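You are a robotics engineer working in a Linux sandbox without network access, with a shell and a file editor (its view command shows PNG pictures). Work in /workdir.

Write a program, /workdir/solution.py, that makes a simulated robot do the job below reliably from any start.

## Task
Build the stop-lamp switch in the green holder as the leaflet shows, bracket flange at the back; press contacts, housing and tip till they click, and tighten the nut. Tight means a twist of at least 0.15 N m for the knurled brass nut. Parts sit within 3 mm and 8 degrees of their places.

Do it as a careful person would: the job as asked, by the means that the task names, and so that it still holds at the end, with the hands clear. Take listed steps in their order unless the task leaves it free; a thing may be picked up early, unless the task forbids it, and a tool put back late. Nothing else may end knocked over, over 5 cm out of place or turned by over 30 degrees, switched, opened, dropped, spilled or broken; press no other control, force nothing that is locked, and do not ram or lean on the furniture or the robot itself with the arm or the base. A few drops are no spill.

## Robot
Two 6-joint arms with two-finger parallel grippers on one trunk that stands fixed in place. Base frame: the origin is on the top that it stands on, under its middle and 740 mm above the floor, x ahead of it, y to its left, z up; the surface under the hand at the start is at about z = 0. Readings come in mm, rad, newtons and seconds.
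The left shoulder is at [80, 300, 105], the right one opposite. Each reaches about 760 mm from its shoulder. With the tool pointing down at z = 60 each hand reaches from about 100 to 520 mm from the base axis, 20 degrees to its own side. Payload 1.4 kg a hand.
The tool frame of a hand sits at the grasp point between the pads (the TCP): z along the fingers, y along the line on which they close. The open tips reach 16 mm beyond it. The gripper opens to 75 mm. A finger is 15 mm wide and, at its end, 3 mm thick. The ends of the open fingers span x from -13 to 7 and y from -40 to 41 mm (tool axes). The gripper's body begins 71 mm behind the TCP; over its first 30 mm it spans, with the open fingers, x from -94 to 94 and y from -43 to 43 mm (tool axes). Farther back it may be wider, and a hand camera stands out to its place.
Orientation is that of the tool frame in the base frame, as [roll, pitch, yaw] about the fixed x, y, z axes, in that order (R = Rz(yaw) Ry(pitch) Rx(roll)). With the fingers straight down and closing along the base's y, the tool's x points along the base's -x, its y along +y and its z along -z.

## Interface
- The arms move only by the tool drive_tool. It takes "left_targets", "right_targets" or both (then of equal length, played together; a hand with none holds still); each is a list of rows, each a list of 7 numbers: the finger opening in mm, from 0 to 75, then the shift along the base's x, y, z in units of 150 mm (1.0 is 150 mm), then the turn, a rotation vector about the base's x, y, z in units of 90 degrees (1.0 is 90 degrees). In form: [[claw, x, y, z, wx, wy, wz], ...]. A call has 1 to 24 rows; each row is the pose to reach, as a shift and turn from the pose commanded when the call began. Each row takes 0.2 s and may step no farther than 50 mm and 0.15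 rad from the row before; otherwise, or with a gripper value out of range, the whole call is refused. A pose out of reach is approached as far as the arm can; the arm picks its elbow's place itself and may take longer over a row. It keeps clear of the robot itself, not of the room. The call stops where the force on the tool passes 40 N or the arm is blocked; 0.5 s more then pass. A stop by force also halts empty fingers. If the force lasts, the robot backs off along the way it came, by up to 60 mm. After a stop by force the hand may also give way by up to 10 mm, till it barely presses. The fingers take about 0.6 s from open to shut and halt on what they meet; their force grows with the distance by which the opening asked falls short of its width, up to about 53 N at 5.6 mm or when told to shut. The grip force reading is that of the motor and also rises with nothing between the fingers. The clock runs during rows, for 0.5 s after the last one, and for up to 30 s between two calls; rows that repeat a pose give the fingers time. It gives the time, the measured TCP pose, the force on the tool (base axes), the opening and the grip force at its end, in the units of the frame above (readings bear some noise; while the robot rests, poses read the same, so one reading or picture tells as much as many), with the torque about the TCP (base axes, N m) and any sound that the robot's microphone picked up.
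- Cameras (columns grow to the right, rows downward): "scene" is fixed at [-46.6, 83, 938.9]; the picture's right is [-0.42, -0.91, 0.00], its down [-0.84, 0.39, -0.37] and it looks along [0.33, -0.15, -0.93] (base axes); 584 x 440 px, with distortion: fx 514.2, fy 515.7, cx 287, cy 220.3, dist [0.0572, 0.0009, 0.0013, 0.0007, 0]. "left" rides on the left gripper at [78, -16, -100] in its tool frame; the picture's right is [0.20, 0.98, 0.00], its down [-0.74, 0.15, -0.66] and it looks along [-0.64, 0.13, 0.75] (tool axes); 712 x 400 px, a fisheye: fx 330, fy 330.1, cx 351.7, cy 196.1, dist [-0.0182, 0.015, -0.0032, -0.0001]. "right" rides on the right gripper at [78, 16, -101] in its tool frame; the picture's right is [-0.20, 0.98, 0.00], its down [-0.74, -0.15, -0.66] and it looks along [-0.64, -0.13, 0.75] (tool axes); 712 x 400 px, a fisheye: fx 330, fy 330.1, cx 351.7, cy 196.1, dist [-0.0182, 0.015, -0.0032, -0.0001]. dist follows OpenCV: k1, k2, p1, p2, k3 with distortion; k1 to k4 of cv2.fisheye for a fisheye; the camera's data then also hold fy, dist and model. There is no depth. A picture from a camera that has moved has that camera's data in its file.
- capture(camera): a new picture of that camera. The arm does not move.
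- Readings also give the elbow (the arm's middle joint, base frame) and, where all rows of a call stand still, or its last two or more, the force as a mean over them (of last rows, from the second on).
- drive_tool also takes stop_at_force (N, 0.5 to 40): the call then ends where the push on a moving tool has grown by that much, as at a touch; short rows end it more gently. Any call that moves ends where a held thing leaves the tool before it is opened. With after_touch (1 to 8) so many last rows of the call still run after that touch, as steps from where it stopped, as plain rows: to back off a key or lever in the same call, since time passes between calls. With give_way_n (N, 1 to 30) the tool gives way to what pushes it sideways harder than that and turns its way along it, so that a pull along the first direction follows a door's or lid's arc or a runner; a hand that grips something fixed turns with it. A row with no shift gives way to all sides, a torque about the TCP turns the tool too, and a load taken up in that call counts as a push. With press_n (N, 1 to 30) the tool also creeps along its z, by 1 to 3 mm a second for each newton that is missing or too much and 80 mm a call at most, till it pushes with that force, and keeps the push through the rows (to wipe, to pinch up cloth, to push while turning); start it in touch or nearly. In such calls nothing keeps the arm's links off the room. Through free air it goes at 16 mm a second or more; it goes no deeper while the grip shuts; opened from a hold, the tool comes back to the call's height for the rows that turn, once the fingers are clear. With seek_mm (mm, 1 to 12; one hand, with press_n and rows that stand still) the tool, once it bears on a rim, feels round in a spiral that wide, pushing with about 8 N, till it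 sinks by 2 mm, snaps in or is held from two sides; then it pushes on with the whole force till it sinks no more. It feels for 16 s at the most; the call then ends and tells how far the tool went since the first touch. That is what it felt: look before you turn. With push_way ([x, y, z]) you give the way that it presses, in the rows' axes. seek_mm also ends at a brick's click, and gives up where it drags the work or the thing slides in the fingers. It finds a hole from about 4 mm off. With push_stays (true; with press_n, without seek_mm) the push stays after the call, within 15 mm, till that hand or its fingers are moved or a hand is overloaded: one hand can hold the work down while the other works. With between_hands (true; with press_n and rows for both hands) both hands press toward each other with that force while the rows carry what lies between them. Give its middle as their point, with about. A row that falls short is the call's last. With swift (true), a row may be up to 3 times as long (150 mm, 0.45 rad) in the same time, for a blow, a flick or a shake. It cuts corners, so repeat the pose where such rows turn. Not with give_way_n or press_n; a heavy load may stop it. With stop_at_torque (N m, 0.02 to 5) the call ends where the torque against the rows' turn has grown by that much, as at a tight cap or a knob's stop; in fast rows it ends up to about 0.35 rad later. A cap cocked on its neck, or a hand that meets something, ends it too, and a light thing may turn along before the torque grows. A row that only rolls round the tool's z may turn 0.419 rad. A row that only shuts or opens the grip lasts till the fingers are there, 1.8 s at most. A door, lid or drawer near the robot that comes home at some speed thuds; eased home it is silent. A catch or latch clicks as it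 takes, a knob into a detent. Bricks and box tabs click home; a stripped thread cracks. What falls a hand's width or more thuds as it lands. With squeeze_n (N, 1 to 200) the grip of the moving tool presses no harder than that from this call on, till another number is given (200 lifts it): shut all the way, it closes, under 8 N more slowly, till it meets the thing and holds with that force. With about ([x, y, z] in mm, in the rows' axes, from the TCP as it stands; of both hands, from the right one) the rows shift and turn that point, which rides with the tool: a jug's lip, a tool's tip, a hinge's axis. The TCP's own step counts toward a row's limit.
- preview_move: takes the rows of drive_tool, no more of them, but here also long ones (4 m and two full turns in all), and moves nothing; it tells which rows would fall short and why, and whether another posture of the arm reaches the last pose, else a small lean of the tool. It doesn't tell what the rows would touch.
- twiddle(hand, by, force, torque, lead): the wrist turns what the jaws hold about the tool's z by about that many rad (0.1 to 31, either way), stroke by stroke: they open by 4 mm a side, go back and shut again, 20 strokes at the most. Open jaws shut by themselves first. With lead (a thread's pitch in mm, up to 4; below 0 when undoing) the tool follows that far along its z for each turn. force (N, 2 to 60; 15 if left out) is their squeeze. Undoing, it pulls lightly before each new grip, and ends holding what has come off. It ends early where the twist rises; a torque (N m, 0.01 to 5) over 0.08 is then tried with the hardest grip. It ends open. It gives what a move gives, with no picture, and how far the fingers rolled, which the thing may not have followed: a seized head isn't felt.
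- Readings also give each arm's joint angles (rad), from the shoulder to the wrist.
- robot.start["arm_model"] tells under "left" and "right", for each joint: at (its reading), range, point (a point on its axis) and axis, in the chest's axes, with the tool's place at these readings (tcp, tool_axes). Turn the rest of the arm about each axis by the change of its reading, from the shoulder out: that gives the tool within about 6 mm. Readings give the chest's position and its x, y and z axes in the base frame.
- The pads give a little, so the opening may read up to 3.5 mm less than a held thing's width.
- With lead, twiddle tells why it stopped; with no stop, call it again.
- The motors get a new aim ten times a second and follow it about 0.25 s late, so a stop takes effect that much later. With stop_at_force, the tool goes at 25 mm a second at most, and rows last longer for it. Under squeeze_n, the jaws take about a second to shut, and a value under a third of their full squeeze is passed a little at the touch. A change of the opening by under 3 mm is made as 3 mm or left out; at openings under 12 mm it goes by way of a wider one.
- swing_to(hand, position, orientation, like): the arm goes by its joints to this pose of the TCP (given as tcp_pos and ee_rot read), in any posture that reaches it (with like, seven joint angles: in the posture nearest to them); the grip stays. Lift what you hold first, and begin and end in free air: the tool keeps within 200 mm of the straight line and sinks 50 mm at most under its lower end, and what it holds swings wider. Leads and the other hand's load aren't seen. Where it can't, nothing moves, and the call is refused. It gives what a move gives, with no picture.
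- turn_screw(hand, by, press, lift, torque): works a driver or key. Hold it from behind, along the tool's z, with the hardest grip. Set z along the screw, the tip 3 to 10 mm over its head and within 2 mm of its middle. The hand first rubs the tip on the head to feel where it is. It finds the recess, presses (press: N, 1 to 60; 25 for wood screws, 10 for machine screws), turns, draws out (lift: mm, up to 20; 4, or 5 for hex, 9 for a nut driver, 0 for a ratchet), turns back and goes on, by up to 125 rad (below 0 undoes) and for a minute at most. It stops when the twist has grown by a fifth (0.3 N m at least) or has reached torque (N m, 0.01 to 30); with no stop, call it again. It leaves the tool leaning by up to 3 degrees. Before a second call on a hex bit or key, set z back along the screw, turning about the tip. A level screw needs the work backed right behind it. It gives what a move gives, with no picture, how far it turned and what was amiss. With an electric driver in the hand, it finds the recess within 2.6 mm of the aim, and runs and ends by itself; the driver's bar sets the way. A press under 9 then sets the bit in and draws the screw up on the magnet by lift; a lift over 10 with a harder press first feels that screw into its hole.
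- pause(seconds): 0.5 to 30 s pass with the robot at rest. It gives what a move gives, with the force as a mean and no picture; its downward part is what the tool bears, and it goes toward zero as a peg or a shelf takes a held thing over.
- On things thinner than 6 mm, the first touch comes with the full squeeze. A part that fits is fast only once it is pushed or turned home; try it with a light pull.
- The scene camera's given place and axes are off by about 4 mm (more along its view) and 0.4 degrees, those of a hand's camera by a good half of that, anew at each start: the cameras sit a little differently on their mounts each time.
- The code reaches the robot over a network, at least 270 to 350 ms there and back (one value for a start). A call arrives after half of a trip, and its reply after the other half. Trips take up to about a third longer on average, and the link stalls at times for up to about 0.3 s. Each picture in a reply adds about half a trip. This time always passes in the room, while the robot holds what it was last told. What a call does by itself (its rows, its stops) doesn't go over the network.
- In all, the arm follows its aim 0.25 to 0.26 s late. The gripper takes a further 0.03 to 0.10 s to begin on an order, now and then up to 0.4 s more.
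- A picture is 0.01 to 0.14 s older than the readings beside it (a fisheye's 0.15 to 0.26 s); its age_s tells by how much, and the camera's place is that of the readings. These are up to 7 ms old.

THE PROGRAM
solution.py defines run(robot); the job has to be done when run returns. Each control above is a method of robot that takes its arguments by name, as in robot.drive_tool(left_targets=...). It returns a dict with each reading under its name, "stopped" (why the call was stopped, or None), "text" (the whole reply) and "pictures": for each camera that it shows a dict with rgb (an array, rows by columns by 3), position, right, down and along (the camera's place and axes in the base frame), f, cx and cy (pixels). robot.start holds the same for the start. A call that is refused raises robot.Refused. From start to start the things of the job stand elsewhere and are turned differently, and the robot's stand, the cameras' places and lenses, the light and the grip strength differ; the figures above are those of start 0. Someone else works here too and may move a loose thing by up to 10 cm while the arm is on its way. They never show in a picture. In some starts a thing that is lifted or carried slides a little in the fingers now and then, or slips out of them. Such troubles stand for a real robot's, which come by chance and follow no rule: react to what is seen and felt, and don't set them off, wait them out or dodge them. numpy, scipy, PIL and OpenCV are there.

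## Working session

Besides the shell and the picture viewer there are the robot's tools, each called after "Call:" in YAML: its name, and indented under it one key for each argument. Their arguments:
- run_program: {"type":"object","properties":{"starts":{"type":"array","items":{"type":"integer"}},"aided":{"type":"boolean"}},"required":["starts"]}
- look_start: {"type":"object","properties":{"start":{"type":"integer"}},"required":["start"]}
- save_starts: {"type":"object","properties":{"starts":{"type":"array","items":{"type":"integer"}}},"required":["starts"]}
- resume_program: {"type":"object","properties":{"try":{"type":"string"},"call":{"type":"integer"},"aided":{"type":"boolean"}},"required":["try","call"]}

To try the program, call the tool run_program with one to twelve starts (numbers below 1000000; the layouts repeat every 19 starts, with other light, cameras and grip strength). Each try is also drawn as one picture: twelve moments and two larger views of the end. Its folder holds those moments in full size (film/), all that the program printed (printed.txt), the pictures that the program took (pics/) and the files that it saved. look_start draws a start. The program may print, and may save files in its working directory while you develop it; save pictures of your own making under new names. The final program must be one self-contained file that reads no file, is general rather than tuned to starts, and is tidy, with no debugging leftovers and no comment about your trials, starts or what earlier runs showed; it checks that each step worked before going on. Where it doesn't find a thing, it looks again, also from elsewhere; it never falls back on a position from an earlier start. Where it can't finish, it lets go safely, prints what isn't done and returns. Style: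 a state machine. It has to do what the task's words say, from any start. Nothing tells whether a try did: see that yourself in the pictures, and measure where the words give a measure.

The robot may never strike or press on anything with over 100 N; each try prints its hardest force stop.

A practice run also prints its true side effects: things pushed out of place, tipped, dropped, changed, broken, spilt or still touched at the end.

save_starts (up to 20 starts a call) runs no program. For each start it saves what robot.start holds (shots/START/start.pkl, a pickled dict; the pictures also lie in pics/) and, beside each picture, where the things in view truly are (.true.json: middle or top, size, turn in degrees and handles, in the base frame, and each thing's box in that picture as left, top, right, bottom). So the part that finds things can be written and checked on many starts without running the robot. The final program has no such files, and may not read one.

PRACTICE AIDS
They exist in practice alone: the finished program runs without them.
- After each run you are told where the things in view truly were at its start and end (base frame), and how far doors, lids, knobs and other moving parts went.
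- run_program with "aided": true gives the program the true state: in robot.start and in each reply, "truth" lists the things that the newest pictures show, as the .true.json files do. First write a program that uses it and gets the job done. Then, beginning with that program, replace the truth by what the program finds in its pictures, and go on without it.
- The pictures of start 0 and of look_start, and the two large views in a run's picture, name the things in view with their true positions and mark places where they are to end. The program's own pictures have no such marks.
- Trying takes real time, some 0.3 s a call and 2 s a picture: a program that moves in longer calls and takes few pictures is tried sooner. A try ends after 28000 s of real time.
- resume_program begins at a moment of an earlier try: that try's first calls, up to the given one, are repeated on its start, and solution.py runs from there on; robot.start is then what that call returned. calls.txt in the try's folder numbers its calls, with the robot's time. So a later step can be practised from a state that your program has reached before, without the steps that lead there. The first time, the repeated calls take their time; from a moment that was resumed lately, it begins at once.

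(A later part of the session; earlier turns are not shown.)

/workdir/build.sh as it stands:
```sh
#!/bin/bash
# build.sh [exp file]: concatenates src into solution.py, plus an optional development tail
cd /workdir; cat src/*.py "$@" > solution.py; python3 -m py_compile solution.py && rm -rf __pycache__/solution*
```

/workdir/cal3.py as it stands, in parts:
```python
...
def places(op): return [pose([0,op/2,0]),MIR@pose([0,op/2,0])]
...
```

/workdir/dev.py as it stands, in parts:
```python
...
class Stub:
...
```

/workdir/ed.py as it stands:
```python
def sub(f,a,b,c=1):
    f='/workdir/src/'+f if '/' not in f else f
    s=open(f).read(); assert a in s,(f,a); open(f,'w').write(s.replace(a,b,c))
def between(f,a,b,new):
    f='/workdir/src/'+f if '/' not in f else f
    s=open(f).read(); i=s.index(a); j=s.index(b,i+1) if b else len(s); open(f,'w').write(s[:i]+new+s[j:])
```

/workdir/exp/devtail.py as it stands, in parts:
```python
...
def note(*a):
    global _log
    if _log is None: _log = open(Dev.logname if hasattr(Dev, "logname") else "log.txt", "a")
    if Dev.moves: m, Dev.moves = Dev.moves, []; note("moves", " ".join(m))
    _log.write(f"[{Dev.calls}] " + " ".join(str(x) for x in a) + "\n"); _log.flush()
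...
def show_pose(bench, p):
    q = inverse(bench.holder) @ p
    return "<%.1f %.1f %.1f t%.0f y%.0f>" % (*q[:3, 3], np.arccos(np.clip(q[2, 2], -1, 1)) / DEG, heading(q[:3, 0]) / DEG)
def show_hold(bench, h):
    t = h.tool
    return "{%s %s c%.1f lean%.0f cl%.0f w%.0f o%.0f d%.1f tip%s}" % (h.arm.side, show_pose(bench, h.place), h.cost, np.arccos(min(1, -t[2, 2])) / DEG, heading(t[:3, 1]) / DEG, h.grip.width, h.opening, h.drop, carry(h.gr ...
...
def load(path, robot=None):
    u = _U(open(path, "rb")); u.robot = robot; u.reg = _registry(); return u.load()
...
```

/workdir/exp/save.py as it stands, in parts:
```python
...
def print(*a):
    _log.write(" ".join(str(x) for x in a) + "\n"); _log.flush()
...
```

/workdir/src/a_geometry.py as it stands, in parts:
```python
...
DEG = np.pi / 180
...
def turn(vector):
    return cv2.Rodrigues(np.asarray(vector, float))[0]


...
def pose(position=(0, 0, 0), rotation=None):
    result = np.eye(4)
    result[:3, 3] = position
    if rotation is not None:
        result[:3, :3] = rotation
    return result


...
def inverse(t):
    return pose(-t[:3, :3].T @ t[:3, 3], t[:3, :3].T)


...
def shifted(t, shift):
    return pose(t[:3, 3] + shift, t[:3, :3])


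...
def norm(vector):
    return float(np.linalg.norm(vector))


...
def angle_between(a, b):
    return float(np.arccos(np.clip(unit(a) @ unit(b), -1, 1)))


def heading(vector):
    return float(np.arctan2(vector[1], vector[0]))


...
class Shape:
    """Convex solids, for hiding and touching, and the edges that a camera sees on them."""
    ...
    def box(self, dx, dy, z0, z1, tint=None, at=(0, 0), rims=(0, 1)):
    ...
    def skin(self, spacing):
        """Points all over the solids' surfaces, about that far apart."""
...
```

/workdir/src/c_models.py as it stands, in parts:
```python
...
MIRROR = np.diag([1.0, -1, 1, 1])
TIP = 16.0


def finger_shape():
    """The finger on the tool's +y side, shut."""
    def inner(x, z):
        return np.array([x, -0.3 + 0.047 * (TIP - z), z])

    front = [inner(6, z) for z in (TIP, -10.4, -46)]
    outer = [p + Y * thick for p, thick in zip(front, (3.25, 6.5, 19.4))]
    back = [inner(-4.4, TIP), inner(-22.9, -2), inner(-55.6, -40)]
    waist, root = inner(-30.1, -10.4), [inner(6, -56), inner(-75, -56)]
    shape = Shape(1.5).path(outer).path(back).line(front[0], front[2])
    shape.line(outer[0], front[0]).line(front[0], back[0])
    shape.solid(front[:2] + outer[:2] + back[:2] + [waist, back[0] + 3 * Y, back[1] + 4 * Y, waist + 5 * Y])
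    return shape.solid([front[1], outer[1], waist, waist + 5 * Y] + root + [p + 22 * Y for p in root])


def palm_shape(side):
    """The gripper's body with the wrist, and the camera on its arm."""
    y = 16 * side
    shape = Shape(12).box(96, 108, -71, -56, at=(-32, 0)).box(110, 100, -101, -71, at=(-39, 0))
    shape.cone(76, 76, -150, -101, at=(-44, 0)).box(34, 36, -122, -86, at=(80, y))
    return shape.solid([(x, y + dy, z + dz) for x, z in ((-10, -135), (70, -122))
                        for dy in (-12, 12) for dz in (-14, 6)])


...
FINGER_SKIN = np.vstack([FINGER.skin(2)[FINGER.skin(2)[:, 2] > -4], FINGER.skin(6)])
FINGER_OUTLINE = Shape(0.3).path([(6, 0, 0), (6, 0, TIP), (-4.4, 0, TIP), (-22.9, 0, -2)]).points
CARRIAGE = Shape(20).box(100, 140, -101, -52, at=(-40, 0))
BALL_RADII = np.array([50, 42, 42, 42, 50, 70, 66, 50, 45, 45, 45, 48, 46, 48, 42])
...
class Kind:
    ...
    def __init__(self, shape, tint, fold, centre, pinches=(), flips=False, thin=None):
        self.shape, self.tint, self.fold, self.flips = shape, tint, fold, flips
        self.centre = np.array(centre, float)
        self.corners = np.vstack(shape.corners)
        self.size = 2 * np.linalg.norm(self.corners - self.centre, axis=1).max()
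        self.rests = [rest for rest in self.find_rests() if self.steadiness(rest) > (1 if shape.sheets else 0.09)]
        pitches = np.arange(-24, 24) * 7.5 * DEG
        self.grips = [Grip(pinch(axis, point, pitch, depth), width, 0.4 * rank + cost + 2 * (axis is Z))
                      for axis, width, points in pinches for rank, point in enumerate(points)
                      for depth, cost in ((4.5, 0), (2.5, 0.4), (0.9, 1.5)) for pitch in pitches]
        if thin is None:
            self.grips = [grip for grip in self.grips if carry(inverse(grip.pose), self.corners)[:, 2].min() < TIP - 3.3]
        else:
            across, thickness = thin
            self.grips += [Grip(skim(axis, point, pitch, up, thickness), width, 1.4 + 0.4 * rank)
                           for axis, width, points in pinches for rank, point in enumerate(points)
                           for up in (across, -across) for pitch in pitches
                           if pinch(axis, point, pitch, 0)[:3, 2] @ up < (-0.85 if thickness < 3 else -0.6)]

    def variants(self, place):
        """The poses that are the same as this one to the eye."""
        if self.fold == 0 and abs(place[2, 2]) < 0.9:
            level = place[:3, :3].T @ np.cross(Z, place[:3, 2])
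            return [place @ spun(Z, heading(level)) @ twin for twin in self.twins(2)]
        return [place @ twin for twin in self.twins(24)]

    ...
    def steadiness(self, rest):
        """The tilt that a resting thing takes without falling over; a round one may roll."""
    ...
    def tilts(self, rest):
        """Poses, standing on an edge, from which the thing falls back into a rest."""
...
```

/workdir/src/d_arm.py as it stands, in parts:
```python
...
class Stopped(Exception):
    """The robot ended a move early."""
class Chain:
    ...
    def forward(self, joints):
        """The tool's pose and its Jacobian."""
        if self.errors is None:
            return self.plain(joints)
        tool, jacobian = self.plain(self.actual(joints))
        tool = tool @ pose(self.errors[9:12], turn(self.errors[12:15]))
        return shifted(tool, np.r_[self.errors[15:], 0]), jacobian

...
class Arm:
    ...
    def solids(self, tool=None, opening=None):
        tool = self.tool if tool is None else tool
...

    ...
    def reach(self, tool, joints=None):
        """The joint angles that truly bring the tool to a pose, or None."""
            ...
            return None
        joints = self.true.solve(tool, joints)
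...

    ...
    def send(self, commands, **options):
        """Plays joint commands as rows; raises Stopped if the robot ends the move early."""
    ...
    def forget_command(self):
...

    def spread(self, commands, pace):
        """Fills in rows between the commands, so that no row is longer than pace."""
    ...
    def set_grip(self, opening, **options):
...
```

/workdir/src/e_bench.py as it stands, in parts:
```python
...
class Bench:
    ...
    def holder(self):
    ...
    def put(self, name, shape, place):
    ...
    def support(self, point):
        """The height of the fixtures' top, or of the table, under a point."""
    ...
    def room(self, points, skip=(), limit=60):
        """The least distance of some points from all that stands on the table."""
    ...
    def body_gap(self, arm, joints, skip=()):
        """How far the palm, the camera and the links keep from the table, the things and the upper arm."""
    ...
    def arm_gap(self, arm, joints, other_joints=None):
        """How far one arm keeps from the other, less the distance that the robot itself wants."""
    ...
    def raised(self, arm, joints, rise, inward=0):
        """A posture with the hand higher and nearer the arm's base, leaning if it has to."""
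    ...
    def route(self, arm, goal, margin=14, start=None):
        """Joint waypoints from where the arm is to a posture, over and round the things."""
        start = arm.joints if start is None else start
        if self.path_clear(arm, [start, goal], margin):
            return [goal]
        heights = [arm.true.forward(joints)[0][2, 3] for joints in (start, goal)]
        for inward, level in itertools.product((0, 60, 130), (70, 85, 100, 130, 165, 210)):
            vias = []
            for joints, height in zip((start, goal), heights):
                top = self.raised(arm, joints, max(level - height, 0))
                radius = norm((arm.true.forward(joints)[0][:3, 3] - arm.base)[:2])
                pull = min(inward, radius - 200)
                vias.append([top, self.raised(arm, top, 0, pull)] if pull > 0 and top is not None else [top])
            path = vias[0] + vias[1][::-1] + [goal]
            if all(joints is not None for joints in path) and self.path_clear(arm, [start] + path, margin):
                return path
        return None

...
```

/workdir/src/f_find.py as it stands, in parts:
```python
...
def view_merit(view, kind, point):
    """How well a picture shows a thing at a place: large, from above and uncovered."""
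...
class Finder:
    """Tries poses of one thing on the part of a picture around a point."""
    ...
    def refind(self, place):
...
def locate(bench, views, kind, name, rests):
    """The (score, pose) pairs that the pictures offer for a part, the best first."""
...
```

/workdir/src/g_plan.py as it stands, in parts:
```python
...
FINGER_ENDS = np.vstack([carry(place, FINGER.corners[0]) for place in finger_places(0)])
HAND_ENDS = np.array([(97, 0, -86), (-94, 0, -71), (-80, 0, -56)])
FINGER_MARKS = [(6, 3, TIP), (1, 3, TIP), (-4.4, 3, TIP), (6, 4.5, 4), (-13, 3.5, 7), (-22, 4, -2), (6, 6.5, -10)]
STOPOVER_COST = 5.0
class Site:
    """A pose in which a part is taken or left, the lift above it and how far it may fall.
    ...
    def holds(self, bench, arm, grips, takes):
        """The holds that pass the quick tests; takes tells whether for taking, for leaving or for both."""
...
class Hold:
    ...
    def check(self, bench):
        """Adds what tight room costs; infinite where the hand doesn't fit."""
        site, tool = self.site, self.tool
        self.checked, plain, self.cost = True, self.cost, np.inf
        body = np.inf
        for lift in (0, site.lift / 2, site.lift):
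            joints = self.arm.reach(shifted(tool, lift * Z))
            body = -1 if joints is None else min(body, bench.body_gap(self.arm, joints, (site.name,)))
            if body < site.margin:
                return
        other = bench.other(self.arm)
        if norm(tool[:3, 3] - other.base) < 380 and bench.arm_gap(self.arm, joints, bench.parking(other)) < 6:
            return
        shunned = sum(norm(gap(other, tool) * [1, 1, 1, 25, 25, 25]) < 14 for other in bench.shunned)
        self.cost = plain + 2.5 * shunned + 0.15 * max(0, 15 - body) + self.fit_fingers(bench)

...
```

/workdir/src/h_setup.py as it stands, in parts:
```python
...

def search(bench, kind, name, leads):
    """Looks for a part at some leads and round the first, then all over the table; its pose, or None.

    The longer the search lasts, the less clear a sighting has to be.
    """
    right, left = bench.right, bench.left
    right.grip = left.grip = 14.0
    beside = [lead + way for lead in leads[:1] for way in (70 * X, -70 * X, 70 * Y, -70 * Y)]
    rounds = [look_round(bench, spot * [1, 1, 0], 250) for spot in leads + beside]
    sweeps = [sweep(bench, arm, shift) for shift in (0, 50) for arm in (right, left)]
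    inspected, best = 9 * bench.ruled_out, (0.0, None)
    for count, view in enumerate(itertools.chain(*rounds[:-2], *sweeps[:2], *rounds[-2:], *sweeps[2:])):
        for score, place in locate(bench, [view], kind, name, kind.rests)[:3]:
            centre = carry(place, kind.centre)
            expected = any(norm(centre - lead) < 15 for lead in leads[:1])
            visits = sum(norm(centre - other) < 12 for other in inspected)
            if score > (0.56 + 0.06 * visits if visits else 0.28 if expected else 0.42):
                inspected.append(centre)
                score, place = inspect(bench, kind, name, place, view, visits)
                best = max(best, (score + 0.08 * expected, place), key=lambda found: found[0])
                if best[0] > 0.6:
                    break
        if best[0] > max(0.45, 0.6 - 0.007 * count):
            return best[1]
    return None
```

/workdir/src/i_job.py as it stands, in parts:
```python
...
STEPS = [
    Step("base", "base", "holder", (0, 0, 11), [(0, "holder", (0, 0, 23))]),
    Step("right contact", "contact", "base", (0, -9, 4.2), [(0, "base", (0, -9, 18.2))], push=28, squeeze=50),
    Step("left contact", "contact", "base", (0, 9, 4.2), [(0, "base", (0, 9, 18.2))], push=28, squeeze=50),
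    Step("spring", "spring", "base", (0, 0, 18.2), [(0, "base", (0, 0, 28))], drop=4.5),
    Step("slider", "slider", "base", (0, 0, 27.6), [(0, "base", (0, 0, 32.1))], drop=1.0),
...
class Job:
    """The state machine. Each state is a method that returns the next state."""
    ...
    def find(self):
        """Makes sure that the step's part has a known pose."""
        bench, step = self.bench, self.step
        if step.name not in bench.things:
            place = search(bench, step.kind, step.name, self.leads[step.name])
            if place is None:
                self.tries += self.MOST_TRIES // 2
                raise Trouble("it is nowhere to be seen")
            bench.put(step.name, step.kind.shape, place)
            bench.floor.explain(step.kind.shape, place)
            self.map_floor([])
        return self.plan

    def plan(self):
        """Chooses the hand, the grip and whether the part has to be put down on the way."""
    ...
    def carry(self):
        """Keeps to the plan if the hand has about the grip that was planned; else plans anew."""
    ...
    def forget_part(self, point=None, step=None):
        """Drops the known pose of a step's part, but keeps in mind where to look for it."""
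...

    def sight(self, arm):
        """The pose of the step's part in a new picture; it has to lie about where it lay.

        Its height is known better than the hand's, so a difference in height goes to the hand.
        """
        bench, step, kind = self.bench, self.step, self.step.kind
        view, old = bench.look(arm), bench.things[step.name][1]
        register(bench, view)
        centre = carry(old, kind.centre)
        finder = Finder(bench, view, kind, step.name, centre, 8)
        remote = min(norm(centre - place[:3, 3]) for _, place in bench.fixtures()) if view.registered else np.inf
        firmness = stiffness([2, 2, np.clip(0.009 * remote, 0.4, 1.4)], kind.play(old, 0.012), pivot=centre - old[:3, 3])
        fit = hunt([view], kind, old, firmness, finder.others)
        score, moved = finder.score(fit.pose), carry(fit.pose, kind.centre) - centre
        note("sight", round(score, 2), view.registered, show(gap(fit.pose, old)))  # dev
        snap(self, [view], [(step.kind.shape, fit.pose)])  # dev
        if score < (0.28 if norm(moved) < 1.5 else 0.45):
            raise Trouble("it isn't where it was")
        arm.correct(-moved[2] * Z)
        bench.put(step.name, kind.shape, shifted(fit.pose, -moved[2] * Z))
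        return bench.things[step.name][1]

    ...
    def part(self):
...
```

```bash
cd /workdir && cat > p.py <<'EOF'
from ed import *
sub('src/c_models.py','''    shape = Shape(12).box(96, 108, -71, -56, at=(-32, 0)).box(110, 100, -101, -71, at=(-39, 0))
''','''    shape = Shape(12).box(96, 108, -71, -56, at=(-32, 0)).box(110, 100, -101, -71, at=(-39, 0))
    shape.box(28, 90, -71, -47, at=(-81, 0))
''')
sub('src/c_models.py','''    """The gripper's body with the wrist, and the camera on its arm."""''','''    """The gripper's body with the fingers' heels and the wrist, and the camera on its arm."""''')
sub('src/g_plan.py','(-94, 0, -71), (-80, 0, -56)])','(-95, 0, -71), (-95, 0, -47)])')
sub('src/c_models.py','''            self.grips = [grip for grip in self.grips if carry(inverse(grip.pose), self.corners)[:, 2].min() < TIP - 3.3]
''','''            self.grips = [grip for grip in self.grips if carry(inverse(grip.pose), self.corners)[:, 2].min() < TIP - 3.3]
            for grip in self.grips if fold == 0 else ():
                grip.cost += 1.8 * max(0, abs(grip.pose[2, 0]) - 0.5) * max(0, 8 - self.bite(grip.pose))
''')
sub('src/c_models.py','''    def variants(self, place):''','''    def bite(self, tool):
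        """The length of the thing's axis that lies between the fingers."""
        x, _, z = carry(inverse(tool), np.arange(0.25, self.shape.high[2], 0.5)[:, None] * Z).T
        return 0.5 * ((z < TIP) & (x < 6) & (x > TIP_BACK + z - TIP)).sum()

    def variants(self, place):''')
sub('src/c_models.py','TIP = 16.0\n','TIP, TIP_BACK = 16.0, -4.4\n')
sub('src/c_models.py','inner(-4.4, TIP)','inner(TIP_BACK, TIP)')
sub('src/c_models.py','(-4.4, 0, TIP), (-22.9, 0, -2)]).points','(TIP_BACK, 0, TIP), (-22.9, 0, -2)]).points')
sub('src/g_plan.py','(-4.4, 3, TIP)','(TIP_BACK, 3, TIP)')
sub('src/g_plan.py','plain + 2.5 * shunned +','plain + 2.5 * shunned ** 2 +')
sub('src/i_job.py','if score < (0.28 if norm(moved) < 1.5 else 0.45):','if score < np.interp(norm(moved), (2, 4.5), (0.28, 0.45)):')
sub('src/h_setup.py','def search(bench, kind, name, leads):','def search(bench, kind, name, leads, review):')
sub('src/h_setup.py','''    The longer the search lasts, the less clear a sighting has to be.
''','''    Each picture is first given to review. The longer the search lasts, the less clear a sighting has to be.
''')
sub('src/h_setup.py','''        for score, place in locate(bench, [view], kind, name, kind.rests)[:3]:''','''        review(view)
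        for score, place in locate(bench, [view], kind, name, kind.rests)[:3]:''')
sub('src/i_job.py','self.leads[step.name])\n            if place is None','self.leads[step.name], self.review)\n            if place is None')
sub('src/i_job.py','''    def sight(self, arm):''','''    def review(self, view):
        """Follows or forgets the parts on the table, near the missing one, that have left their places."""
        bench = self.bench
        for step, lead in itertools.product(self.todo[1:], self.leads[self.step.name][:1]):
            if step.name not in bench.things:
                continue
            kind, place = step.kind, bench.things[step.name][1]
            centre = carry(place, kind.centre)
            if norm(centre - lead) > 80 or bench.support(centre) > 1 or view_merit(view, kind, centre) < 0.8:
                continue
            if Finder(bench, view, kind, step.name, centre, 3).refind(place)[0] < 0.25:
                self.forget_part(step=step)
                for score, place in locate(bench, [view], kind, step.name, kind.rests)[:1]:
                    if score > 0.6:
                        bench.put(step.name, kind.shape, place)
                note("review", step.name, step.name in bench.things and show_pose(bench, place))  # dev

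    def sight(self, arm):''')
EOF
python3 p.py && ls runs/027_start38/ck | sed -n '/06[5-9]/p' ; W=260 ./lg 027 38 | grep -v EXTRA | grep -n -B12 -A6 "way there" | cut -c1-400 | head -60
```

```text
0068_base_find.pkl
0068_base_plan.pkl
0068_base_survey.pkl
0068_base_take.pkl
0653_bracket_find.pkl
0659_bracket_plan.pkl
0659_bracket_take.pkl
0680_bracket_grasp.pkl
0683_bracket_carry.pkl
0683_bracket_put_down.pkl
0683_bracket_recover.pkl
0684_bracket_carry.pkl
0684_bracket_put_down.pkl
0684_bracket_recover.pkl
0685_bracket_carry.pkl
0685_bracket_put_down.pkl
0691_bracket_give_up.pkl
0691_bracket_park.pkl
507-[666] sight 0.84 True (0.0 -0.1 0.4 | -0.7 -0.3 0.0)
508-[669] take 0.0 (-0.0 -0.1 0.4 | 0.0 0.0 0.1)
509-[671] moves 8:-0.5,-0.5,1.2
510-[672] moves 7:-0.5,-1.2,1.0
511-[673] moves 6:-0.5,-1.2,1.1
512-[674] moves 5:-0.5,-1.1,1.5
513-[674] moves 3:-0.4,-1.0,2.6(5N)
514-[674] ground 3.1314517674348537 [-1.8 -3.1  5.3]
515-[681] shut 24.8 26 36.6
516-[683] weigh 1 0.75 0.92 79 (-0.3 0.5 0.1 | -0.3 0.6 -0.6) 24.8
517-[683] carry {right <-168.4 10.4 17.8 t106 y-80> c11.4 lean36 cl-170 w26 o35 d3.3 tip[19.1  0.  -7.9]}
518-[683] == put_down bracket t=1433 cpu=359 mem=460
519:[683] TROUBLE put_down the way there is blocked
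520-[683] == recover bracket t=1433 cpu=360 mem=460
521-[684] carry {right <-168.4 10.4 17.8 t106 y-80> c11.4 lean36 cl-170 w26 o35 d3.3 tip[19.1  0.  -7.9]}
522-[684] == put_down bracket t=1436 cpu=360 mem=460
523:[684] TROUBLE put_down the way there is blocked
524-[684] == recover bracket t=1436 cpu=361 mem=460
525-[685] way 41.3 315641 403 {right <-159.2 5.1 17.8 t106 y-160> c11.5 lean37 cl109 w26 o35 d3.3 tip[18.6 -0.3 -8.2]} {left <-163.8 3.4 18.0 t90 y-150> c5.1 lean37 cl-70 w26 o35 d0.0 tip[12.1  0.  -2.4]} {left <-166.5 2.6 23.3 t12 y-140> c12.7 lean41 cl130 w26 o3
526-[685] carry {right <-159.2 5.1 17.8 t106 y-160> c11.5 lean37 cl109 w26 o35 d3.3 tip[18.6 -0.3 -8.2]}
527-[685] == put_down bracket t=1438 cpu=384 mem=460
528-[687] weigh 1 0.87 0.92 83 (-0.1 0.2 0.3 | -0.6 0.8 0.0) 24.8
529-[689] moves 24:-0.4,-0.5,-1.1
```

```bash
cd /workdir && cat > t4.py <<'EOF'
from dev import *
job=load('runs/027_start38/ck/0683_bracket_put_down.pkl',Stub())['job']; b=job.bench; h=job.hold; arm=h.arm
print(show_hold(b,h), h.site.lift, 'tool',h.tool[:3,3], 'now',arm.tool[:3,3], arm.joints)
tool,lift=h.tool,h.site.lift
over=arm.reach(shifted(tool,lift*Z)); print('over',over)
rise=max(14,b.ceiling+16-carry(shifted(tool,lift*Z),FINGER_ENDS)[:,2].min()); print(rise)
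goal=b.raised(arm,over,rise); print(goal)
def parts(j):
    t=arm.true.forward(j)[0]; solids=arm.solids(t,max(arm.opening,arm.grip))[:2]+[(b.held[arm.side][0],t@b.held[arm.side][1])]
    P=np.vstack([carry(p,s.skin(7)) for s,p in solids])
    palm,balls=carry(t,arm.palm.skin(18)),arm.balls(j)
    own=cdist(palm,balls[:5])-BALL_RADII[:5]-np.where(arm.palm.skin(18)[:,:1]>30,-3,10)
    return np.array([P[:,2].min()-b.ceiling,b.room(P),b.body_gap(arm,j),own.min(),b.arm_gap(arm,j)])
print('goal',parts(goal)); print('start',parts(arm.joints))
for s in np.linspace(0,1,9): print(parts(arm.joints+(goal-arm.joints)*s))
print(b.route(arm,goal,4))
EOF
python3 t4.py
```

```text
{right <-168.4 10.4 17.8 t106 y-80> c11.4 lean36 cl-170 w26 o35 d3.3 tip[19.1  0.  -7.9]} 30 tool [158.46 -89.95  14.58] now [156.51 -73.48  44.28] [ 1.41  0.64  1.61  1.49  1.78 -0.24]
over [ 0.97 -0.48  2.56  0.55  1.13 -0.63]
32.863402966074354
[ 0.97 -0.51  2.44  0.7   1.13 -0.63]
goal [ 16.    60.     0.68  31.19 303.08]
start [-24.26  50.58  33.75  58.14  86.43]
[-24.26  50.58  33.75  58.14  86.43]
[-20.89  54.87  38.86  68.65 111.63]
[-18.19  58.56  42.52  71.08 143.52]
[-14.98  60.    46.75  70.47 174.35]
[-10.9   60.    56.44  66.18 203.71]
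[ -5.72  60.    55.3   55.3  231.93]
[  0.72  60.    44.06  44.06 254.37]
[  8.41  60.    29.58  38.63 278.49]
[ 16.    60.     0.68  31.19 303.08]
None
```

```bash
cd /workdir && cat > p.py <<'EOF'
from ed import *
sub('src/e_bench.py','''        for inward, level in itertools.product((0, 60, 130), (70, 85, 100, 130, 165, 210)):''','''        for ends, inward, level in itertools.product(((1, 1), (1, 0), (0, 1)), (0, 60, 130), (70, 85, 100, 130, 165, 210)):''')
sub('src/e_bench.py','''            path = vias[0] + vias[1][::-1] + [goal]''','''            path = ends[0] * vias[0] + ends[1] * vias[1][::-1] + [goal]''')
EOF
python3 p.py && time python3 t4.py | tail -1; for p in spring bracket; do (timeout 550 python3 -u mc.py $p 16 1 > m_$p.log 2>&1 &) ; done; sleep 420; cat m_spring.log m_bracket.log
```

```text
[array([ 1.42,  0.42,  1.67,  1.47,  1.82, -0.19]), array([ 0.97, -0.51,  2.44,  0.7 ,  1.13, -0.63])]
024_start27 rest 1 <-92.7 31.2 4.0 t90 y-169> gap3 ['r7>8', 'r30>42t', 'r0>0!'] 17s
024_start31 rest 1 <-32.0 73.6 4.0 t90 y55> gap2 ['r0>0', 'l30>42t', 'r0>0!'] 16s
025_start32 rest 1 <-62.3 -38.6 4.0 t90 y-7> gap6 ['r8>8', 'l30>42t', 'r8>8!'] 22s
spring [0.6, 0.86] [((0, 1), 8), ((1, 1), 1), ((1, 2), 4), ((1, 3), 3)]
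021_start20 rest 2 <-185.5 -89.3 18.0 t90 y6> gap34 ['r0>0', 'r45>33t', 'r41>8!'] 22s
021_start25 rest 4 <-96.2 -36.9 2.0 t180 y112> gap22 ['r30>44t', 'r30>48t', 'r26>8!'] 31s
024_start28 rest 4 <12.8 -65.2 2.0 t180 y-38> gap2 ['r8>8', 'r45>29t', 'r45>33t', 'r41>8!'] 48s
024_start30 rest 4 <-112.4 -26.3 2.0 t180 y-27> gap29 ['r45>29t', 'r45>33t', 'r41>8!'] 27s
024_start31 rest 4 <-147.1 -68.7 2.0 t180 y-69> gap52 ['FAIL'] 16s
025_start34 rest 3 <-118.2 -333.4 13.0 t90 y147> gap60 ['r38>38', 'l22>33t', 'r41>8!'] 25s
025_start40 rest 1 <-131.5 -15.7 13.0 t90 y-22> gap19 ['l8>8', 'r22>33t', 'r26>8!'] 18s
bracket [1.36, 0.42, 0.56, 0.42, 1.8] [((0, 2), 3), ((1, 2), 1), ((1, 3), 1), ((2, 2), 5), ((2, 3), 1), ((3, 3), 1), ((4, 'F'), 1), ((4, 3), 2), ((4, 4), 1)]
real	0m2.632s
user	0m2.616s
sys	0m0.088s
```

```bash
cd /workdir && cat > t4.py <<'EOF'
from dev import *
import dev
job=load(sorted(glob.glob('runs/024_start31/ck/*_bracket_plan.pkl'))[0],Stub())['job']; b=job.bench; step=job.step; kind=step.kind
[a.true.limits.__setitem__((2,0),0.7) for a in (b.left,b.right)]
for a in (b.left,b.right): a.palm=palm_shape(a.sign)
b.shunned=[]
print([ (round(float(kind.steadiness(r)),2), np.round(np.arccos(r[2,2])/DEG), [int(np.round(angle_between(t[2,:3],r[2,:3])/DEG)) for t in kind.tilts(r)]) for r in kind.rests])
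for yaw in (-69,-30,30,90,150,210):
    r=kind.rests[4]; place=b.holder@pose((-147.1,-68.7,0),turn(Z*(yaw*DEG-heading(r[:3,0]))))@r; place[:2,3]=carry(b.holder,(-147.1,-68.7,0))[:2]
    b.put('bracket',kind.shape,place); t=time.time()
    src=Site('bracket',kind,place,26)
    hs=[h for a in (b.right,b.left) for h in src.holds(b,a,kind.grips,[True])]
    for h in hs: h.check(b)
    ok=[h for h in hs if np.isfinite(h.cost)]
    print(yaw,len(hs),len(ok),sorted({(h.arm.side[0],int(np.round(np.arccos(-h.tool[2,2])/DEG)*np.sign(h.tool[2,0])),int(h.grip.width)) for h in ok}))
    try: job.plan()
    except Trouble as e: print(e)
    print(time.time()-t)
EOF
python3 t4.py | cut -c1-900
```

```text
[(1.36, np.float64(34.0), [16, 41, 16, 50, 16, 41, 16, 46]), (0.42, np.float64(90.0), [24, 16, 39, 16, 47, 10]), (0.56, np.float64(90.0), [16, 40, 16, 47, 16, 40, 16]), (0.42, np.float64(90.0), [24, 10, 16, 47, 16, 39]), (1.8, np.float64(180.0), [16, 48, 16, 50, 16, 50, 16, 50])]
-69 133 0 []
way inf 289998 139
no grip fits
16.97312879562378
-30 117 23 [('r', 0, 26), ('r', 7, 26), ('r', 15, 26), ('r', 22, 26)]
way 41.6 289982 175 {right <-147.1 -68.7 2.0 t180 y-30> c0.6 lean7 cl60 w26 o35 d0.0 tip[20.8  0.   0.1]} {right <-184.1 115.3 2.0 t180 y40> c5.2 lean8 cl130 w26 o31 d0.0 tip[20.8  0.   0.1]} {right <-184.1 115.3 2.0 t180 y40> c5.6 lean45 cl130 w26 o35 d0.0 tip[ 19.3   0.  -10.8]} {right <-176.3 112.5 17.9 t106 y100> c9.9 lean29 cl-170 w26 o35 d1.7 tip[ 19.3   0.  -10.8]} {right <-177.1 117.2 18.0 t90 y160> c5.6 lean45 cl-170 w26 o35 d0.0 tip[11.6  0.  -2.7]} {right <-177.4 120.1 23.4 t12 y120> c10.7 lean33 cl30 w26 o35 d0.0 tip[11.6  0.  -2.7]} {right <-173.3 113.0 7.8 t34 y120> c2.3 lean26 cl-150 w26 o35 d0.0 tip[19.5  0.  -1.6]} {right <0.3 0.3 60.2 t0 y3> c1.7 lean8 cl93 w26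 o31 d1.5 tip[19.5  0.  -1.6]}
16.836353063583374
30 76 10 [('r', 15, 26), ('r', 22, 26)]
way 43.9 289941 188 {right <-147.1 -68.7 2.0 t180 y30> c2.5 lean15 cl120 w26 o35 d0.0 tip[20.4  0.   0.1]} {right <-184.1 115.3 2.0 t180 y40> c5.5 lean15 cl130 w26 o31 d0.7 tip[20.4  0.   0.1]} {right <-184.1 115.3 2.0 t180 y40> c5.6 lean45 cl130 w26 o35 d0.0 tip[ 19.3   0.  -10.8]} {right <-176.3 112.5 17.9 t106 y100> c9.9 lean29 cl-170 w26 o35 d1.7 tip[ 19.3   0.  -10.8]} {right <-177.1 117.2 18.0 t90 y160> c5.6 lean45 cl-170 w26 o35 d0.0 tip[11.6  0.  -2.7]} {right <-177.4 120.1 23.4 t12 y120> c10.7 lean33 cl30 w26 o35 d0.0 tip[11.6  0.  -2.7]} {right <-173.3 113.0 7.8 t34 y120> c2.3 lean26 cl-150 w26 o35 d0.0 tip[19.5  0.  -1.6]} {right <0.3 0.3 60.2 t0 y3> c1.7 lean8 cl93 w26 o31 d1.5 tip[19.5  0.  -1.6]}
17.79463768005371
90 137 25 [('r', 8, 26), ('r', 15, 26), ('r', 23, 26), ('r', 30, 26), ('r', 38, 26)]
way 43.1 290002 195 {right <-147.1 -68.7 2.0 t180 y90> c1.5 lean15 cl-180 w26 o35 d0.0 tip[20.4  0.   0.1]} {right <-184.1 115.3 2.0 t180 y40> c5.5 lean15 cl130 w26 o31 d0.7 tip[20.4  0.   0.1]} {right <-184.1 115.3 2.0 t180 y40> c5.3 lean45 cl130 w26 o35 d0.0 tip[20.7  0.  -9.4]} {right <-176.3 112.5 17.9 t106 y100> c10.5 lean29 cl-170 w26 o35 d3.3 tip[20.7  0.  -9.4]} {right <-177.1 117.2 18.0 t90 y160> c5.6 lean45 cl-170 w26 o35 d0.0 tip[11.6  0.  -2.7]} {right <-177.4 120.1 23.4 t12 y120> c10.7 lean33 cl30 w26 o35 d0.0 tip[11.6  0.  -2.7]} {right <-173.3 113.0 7.8 t34 y120> c2.3 lean26 cl-150 w26 o35 d0.0 tip[19.5  0.  -1.6]} {right <0.3 0.3 60.2 t0 y3> c1.7 lean8 cl93 w26 o31 d1.5 tip[19.5  0.  -1.6]}
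18.714787006378174
150 127 0 []
way inf 289992 133
no grip fits
17.25549817085266
210 76 5 [('r', 30, 26), ('r', 37, 26)]
way 37.0 289941 143 {right <-147.1 -68.7 2.0 t180 y-150> c6.4 lean37 cl120 w26 o35 d0.0 tip[17.9  0.  -9.5]} {right <48.0 -152.3 17.8 t106 y80> c10.3 lean36 cl-10 w26 o35 d1.7 tip[17.9  0.  -9.5]} {right <48.8 -147.5 18.0 t90 y160> c5.6 lean45 cl170 w26 o35 d0.0 tip[11.6  0.  -2.7]} {right <-177.4 120.1 23.4 t12 y120> c10.7 lean33 cl30 w26 o35 d0.0 tip[11.6  0.  -2.7]} {right <-173.3 113.0 7.8 t34 y120> c2.3 lean26 cl-150 w26 o35 d0.0 tip[19.5  0.  -1.6]} {right <0.3 0.3 60.2 t0 y3> c1.7 lean8 cl93 w26 o31 d1.5 tip[19.5  0.  -1.6]}
16.29238748550415
```

```bash
cd /workdir
for d in runs/02[1457]_start*; do echo -n "$(basename $d): "; awk '/== find/{p=$4} /TROUBLE/{s=$0; sub(/^\[[0-9]+\] TROUBLE /,"",s); printf "%s:%s; ", p, substr(s,1,42)}' $d/log.txt | cut -c1-330; echo; done | grep -v '^$'
```

```text
021_start20: spring:take the fingers can't get down beside it; tip:insert it jams at the entry; 
021_start21: rightcontact:insert it stops short of its seat; rightcontact:insert it stops short of its seat; rightcontact:insert it stops short of its seat; rightcontact:plan no grip fits; rightcontact:plan no grip fits; rightcontact:insert it stops short of its seat; rightcontact:insert it has left the fingers; rightcontact:plan no grip fit
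021_start22: base:take stopped in row 8 (right hand): the he; base:align it has left the fingers; base:align stopped in row 8 (right hand): the h; leftcontact:find stopped in row 3 (right hand): the ar; leftcontact:find it is nowhere to be seen; leftcontact:find it is nowhere to be seen; 
021_start23: base:insert it stops short of its seat; base:insert it stops short of its seat; base:insert it stops short of its seat; base:insert it stops short of its seat; base:insert it stops short of its seat; base:insert it stops short of its seat; base:insert it stops short of its seat; 
021_start24: leftcontact:find stopped in row 21 (right hand): the a; slider:align stopped in row 5 (right hand): the h; bracket:plan no grip fits; bracket:plan no grip fits; bracket:plan no grip fits; bracket:plan no grip fits; bracket:plan no grip fits; bracket:plan no grip fits; bracket:plan no grip fits; bracket:plan no grip fits; bracket
021_start25: slider:insert it jams at the entry; bracket:plan no grip fits; bracket:find stopped in row 4 (right hand): the ar; bracket:plan no grip fits; bracket:plan no grip fits; bracket:plan no grip fits; bracket:plan no grip fits; bracket:plan no grip fits; bracket:plan no grip fits; bracket:plan no grip fits; bracket:plan no grip fits;
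024_start26: rightcontact:take stopped in row 8 (right hand): the fo; rightcontact:recover stopped in row 7 (right hand): the; rightcontact:recover stopped in row 7 (right hand): the; rightcontact:align stopped in row 5 (right hand): the f; rightcontact:recover stopped in row 7 (right hand): the; rightcontact:recover stopped in row 8 (right 
024_start27: tip:insert it jams at the entry; tip:insert it jams at the entry; tip:insert it jams at the entry; 
024_start28: base:take the fingers didn't close on it as pla; rightcontact:take the fingers can't get down beside it; spring:take the way there is blocked; spring:plan no grip fits; spring:plan no grip fits; spring:plan no grip fits; housing:take the fingers can't get down beside it; housing:take the fingers can't get down beside it; housing
024_start29: tip:insert it jams at the entry; tip:insert it jams at the entry; 
024_start30: slider:insert it jams at the entry; tip:align stopped in row 7 (right hand): the h; tip:insert it jams at the entry; tip:insert it jams at the entry; tip:insert it jams at the entry; 
024_start31: washer:take stopped in row 3 (right hand): the fo; washer:take stopped in row 4 (right hand): the fo; tip:insert it jams at the entry; tip:insert it jams at the entry; tip:put_down the way there is blocked; tip:put_down the way there is blocked; tip:put_down the way there is blocked; tip:put_down the way there is blocked; tip:pu
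025_start32: nut:take it isn't where it was; nut:run_down it doesn't run down the thread; tip:take the fingers can't get down beside it; tip:insert it jams at the entry; 
025_start33: spring:check it doesn't sit in its place; spring:plan no grip fits; spring:insert it jams at the entry; spring:put_down stopped in row 3 (right hand): th; spring:put_down stopped in row 3 (right hand): th; spring:take it isn't where it was; spring:find it is nowhere to be seen; 
025_start34: rightcontact:take it isn't where it was; rightcontact:find it is nowhere to be seen; spring:insert it jams at the entry; spring:insert it stops short of its seat; nut:take the fingers can't get down beside it; nut:find it is nowhere to be seen; nut:find it is nowhere to be seen; 
025_start35: nut:run_down stopped in row 22 (right hand): t; nut:run_down stopped in row 16 (right hand): t; 
025_start36: bracket:put_down stopped in row 8 (right hand): th; 
025_start37: leftcontact:take it isn't where it was; slider:insert it jams at the entry; slider:insert it jams at the entry; slider:insert it jams at the entry; tip:take it isn't where it was; 
025_start40: leftcontact:take it isn't where it was; bracket:take the way there is blocked; 
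025_start42: leftcontact:take it isn't where it was; leftcontact:take the fingers can't get down beside it; spring:take the fingers can't get down beside it; spring:recover stopped in row 11 (right hand): th; spring:recover stopped in row 4 (right hand): the; spring:recover stopped in row 3 (right hand): the; spring:recover stopped in row 4 
025_start47: leftcontact:take it isn't where it was; leftcontact:plan no grip fits; leftcontact:take it isn't where it was; leftcontact:take it isn't where it was; leftcontact:plan no grip fits; leftcontact:take it isn't where it was; leftcontact:take it isn't where it was; spring:take it isn't where it was; housing:take left hand out of rea
027_start38: bracket:align stopped in row 5 (right hand): the h; bracket:take the fingers can't get down beside it; bracket:take stopped in row 3 (right hand): the fo; bracket:take stopped in row 3 (right hand): the fo; bracket:take stopped in row 3 (right hand): the fo; bracket:take stopped in row 6 (right hand): the fo; bracket:take stoppe
027_start39: 
027_start41: 
027_start43: spring:insert it stops short of its seat; 
027_start46: spring:take it isn't where it was; spring:grasp the fingers didn't close on it as pl; spring:grasp the fingers didn't close on it as pl; spring:find it is nowhere to be seen; spring:find it is nowhere to be seen; 
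027_start52: 
027_start53: 
027_start61: housing:take it isn't where it was; housing:take it isn't where it was; housing:take it isn't where it was; 
027_start66: 
```

```bash
cd /workdir && cat > exp/cfg_scatter.py <<'EOF'
def patch(job):
    import os
    k = 0
    while True:
        try: os.mkdir("/tmp/scatter_%d" % k); break
        except FileExistsError: k += 1
    rng = np.random.default_rng(k + 100)
    pending = {STEPS[(4 * k + 3 * j) % 11].name for j in range(4)}
    note("SCATTER", k, sorted(pending))
    plain = job.approach
    def approach(arm, tool, lift):
        bench = job.bench
        if arm.side in bench.held and job.step.name in pending:
            over = arm.reach(shifted(tool, lift * Z))
            goal = None if over is None else bench.raised(arm, over, max(14, bench.ceiling + 16 - carry(shifted(tool, lift * Z), FINGER_ENDS)[:, 2].min()))
            path = None if goal is None else bench.route(arm, goal, 8)
            if path:
                pending.discard(job.step.name)
                rows = arm.spread(path, 36); rows = rows[:max(1, min(len(rows) - 2, int(rng.integers(3, 10))))]
                arm.bias, arm.jitter = np.zeros((2, 6))
                arm.send(rows); arm.set_grip(arm.opening + 14); arm.set_grip(0)
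                note("SCATTER drop", job.step.name, show_pose(bench, job.part()))
                arm.forget_command()
                raise Stopped("test drop")
        plain(arm, tool, lift)
    job.approach = approach
    Job.__getstate__ = lambda s: {a: b for a, b in s.__dict__.items() if a != "approach"}
EOF
cp exp/cfg_scatter.py exp/cfg.py; rm -rf /tmp/scatter_*; ./build.sh exp/devtail.py; python3 -c "import solution; print('ok')"; cp -r src bak/src_09; free -m | head -2; df -h /workdir | tail -1
```

```text
ok
               total        used        free      shared  buff/cache   available
Mem:            3984         416        3396          13         433        3568
/dev/vda        252G   33G   49G  41% /
```

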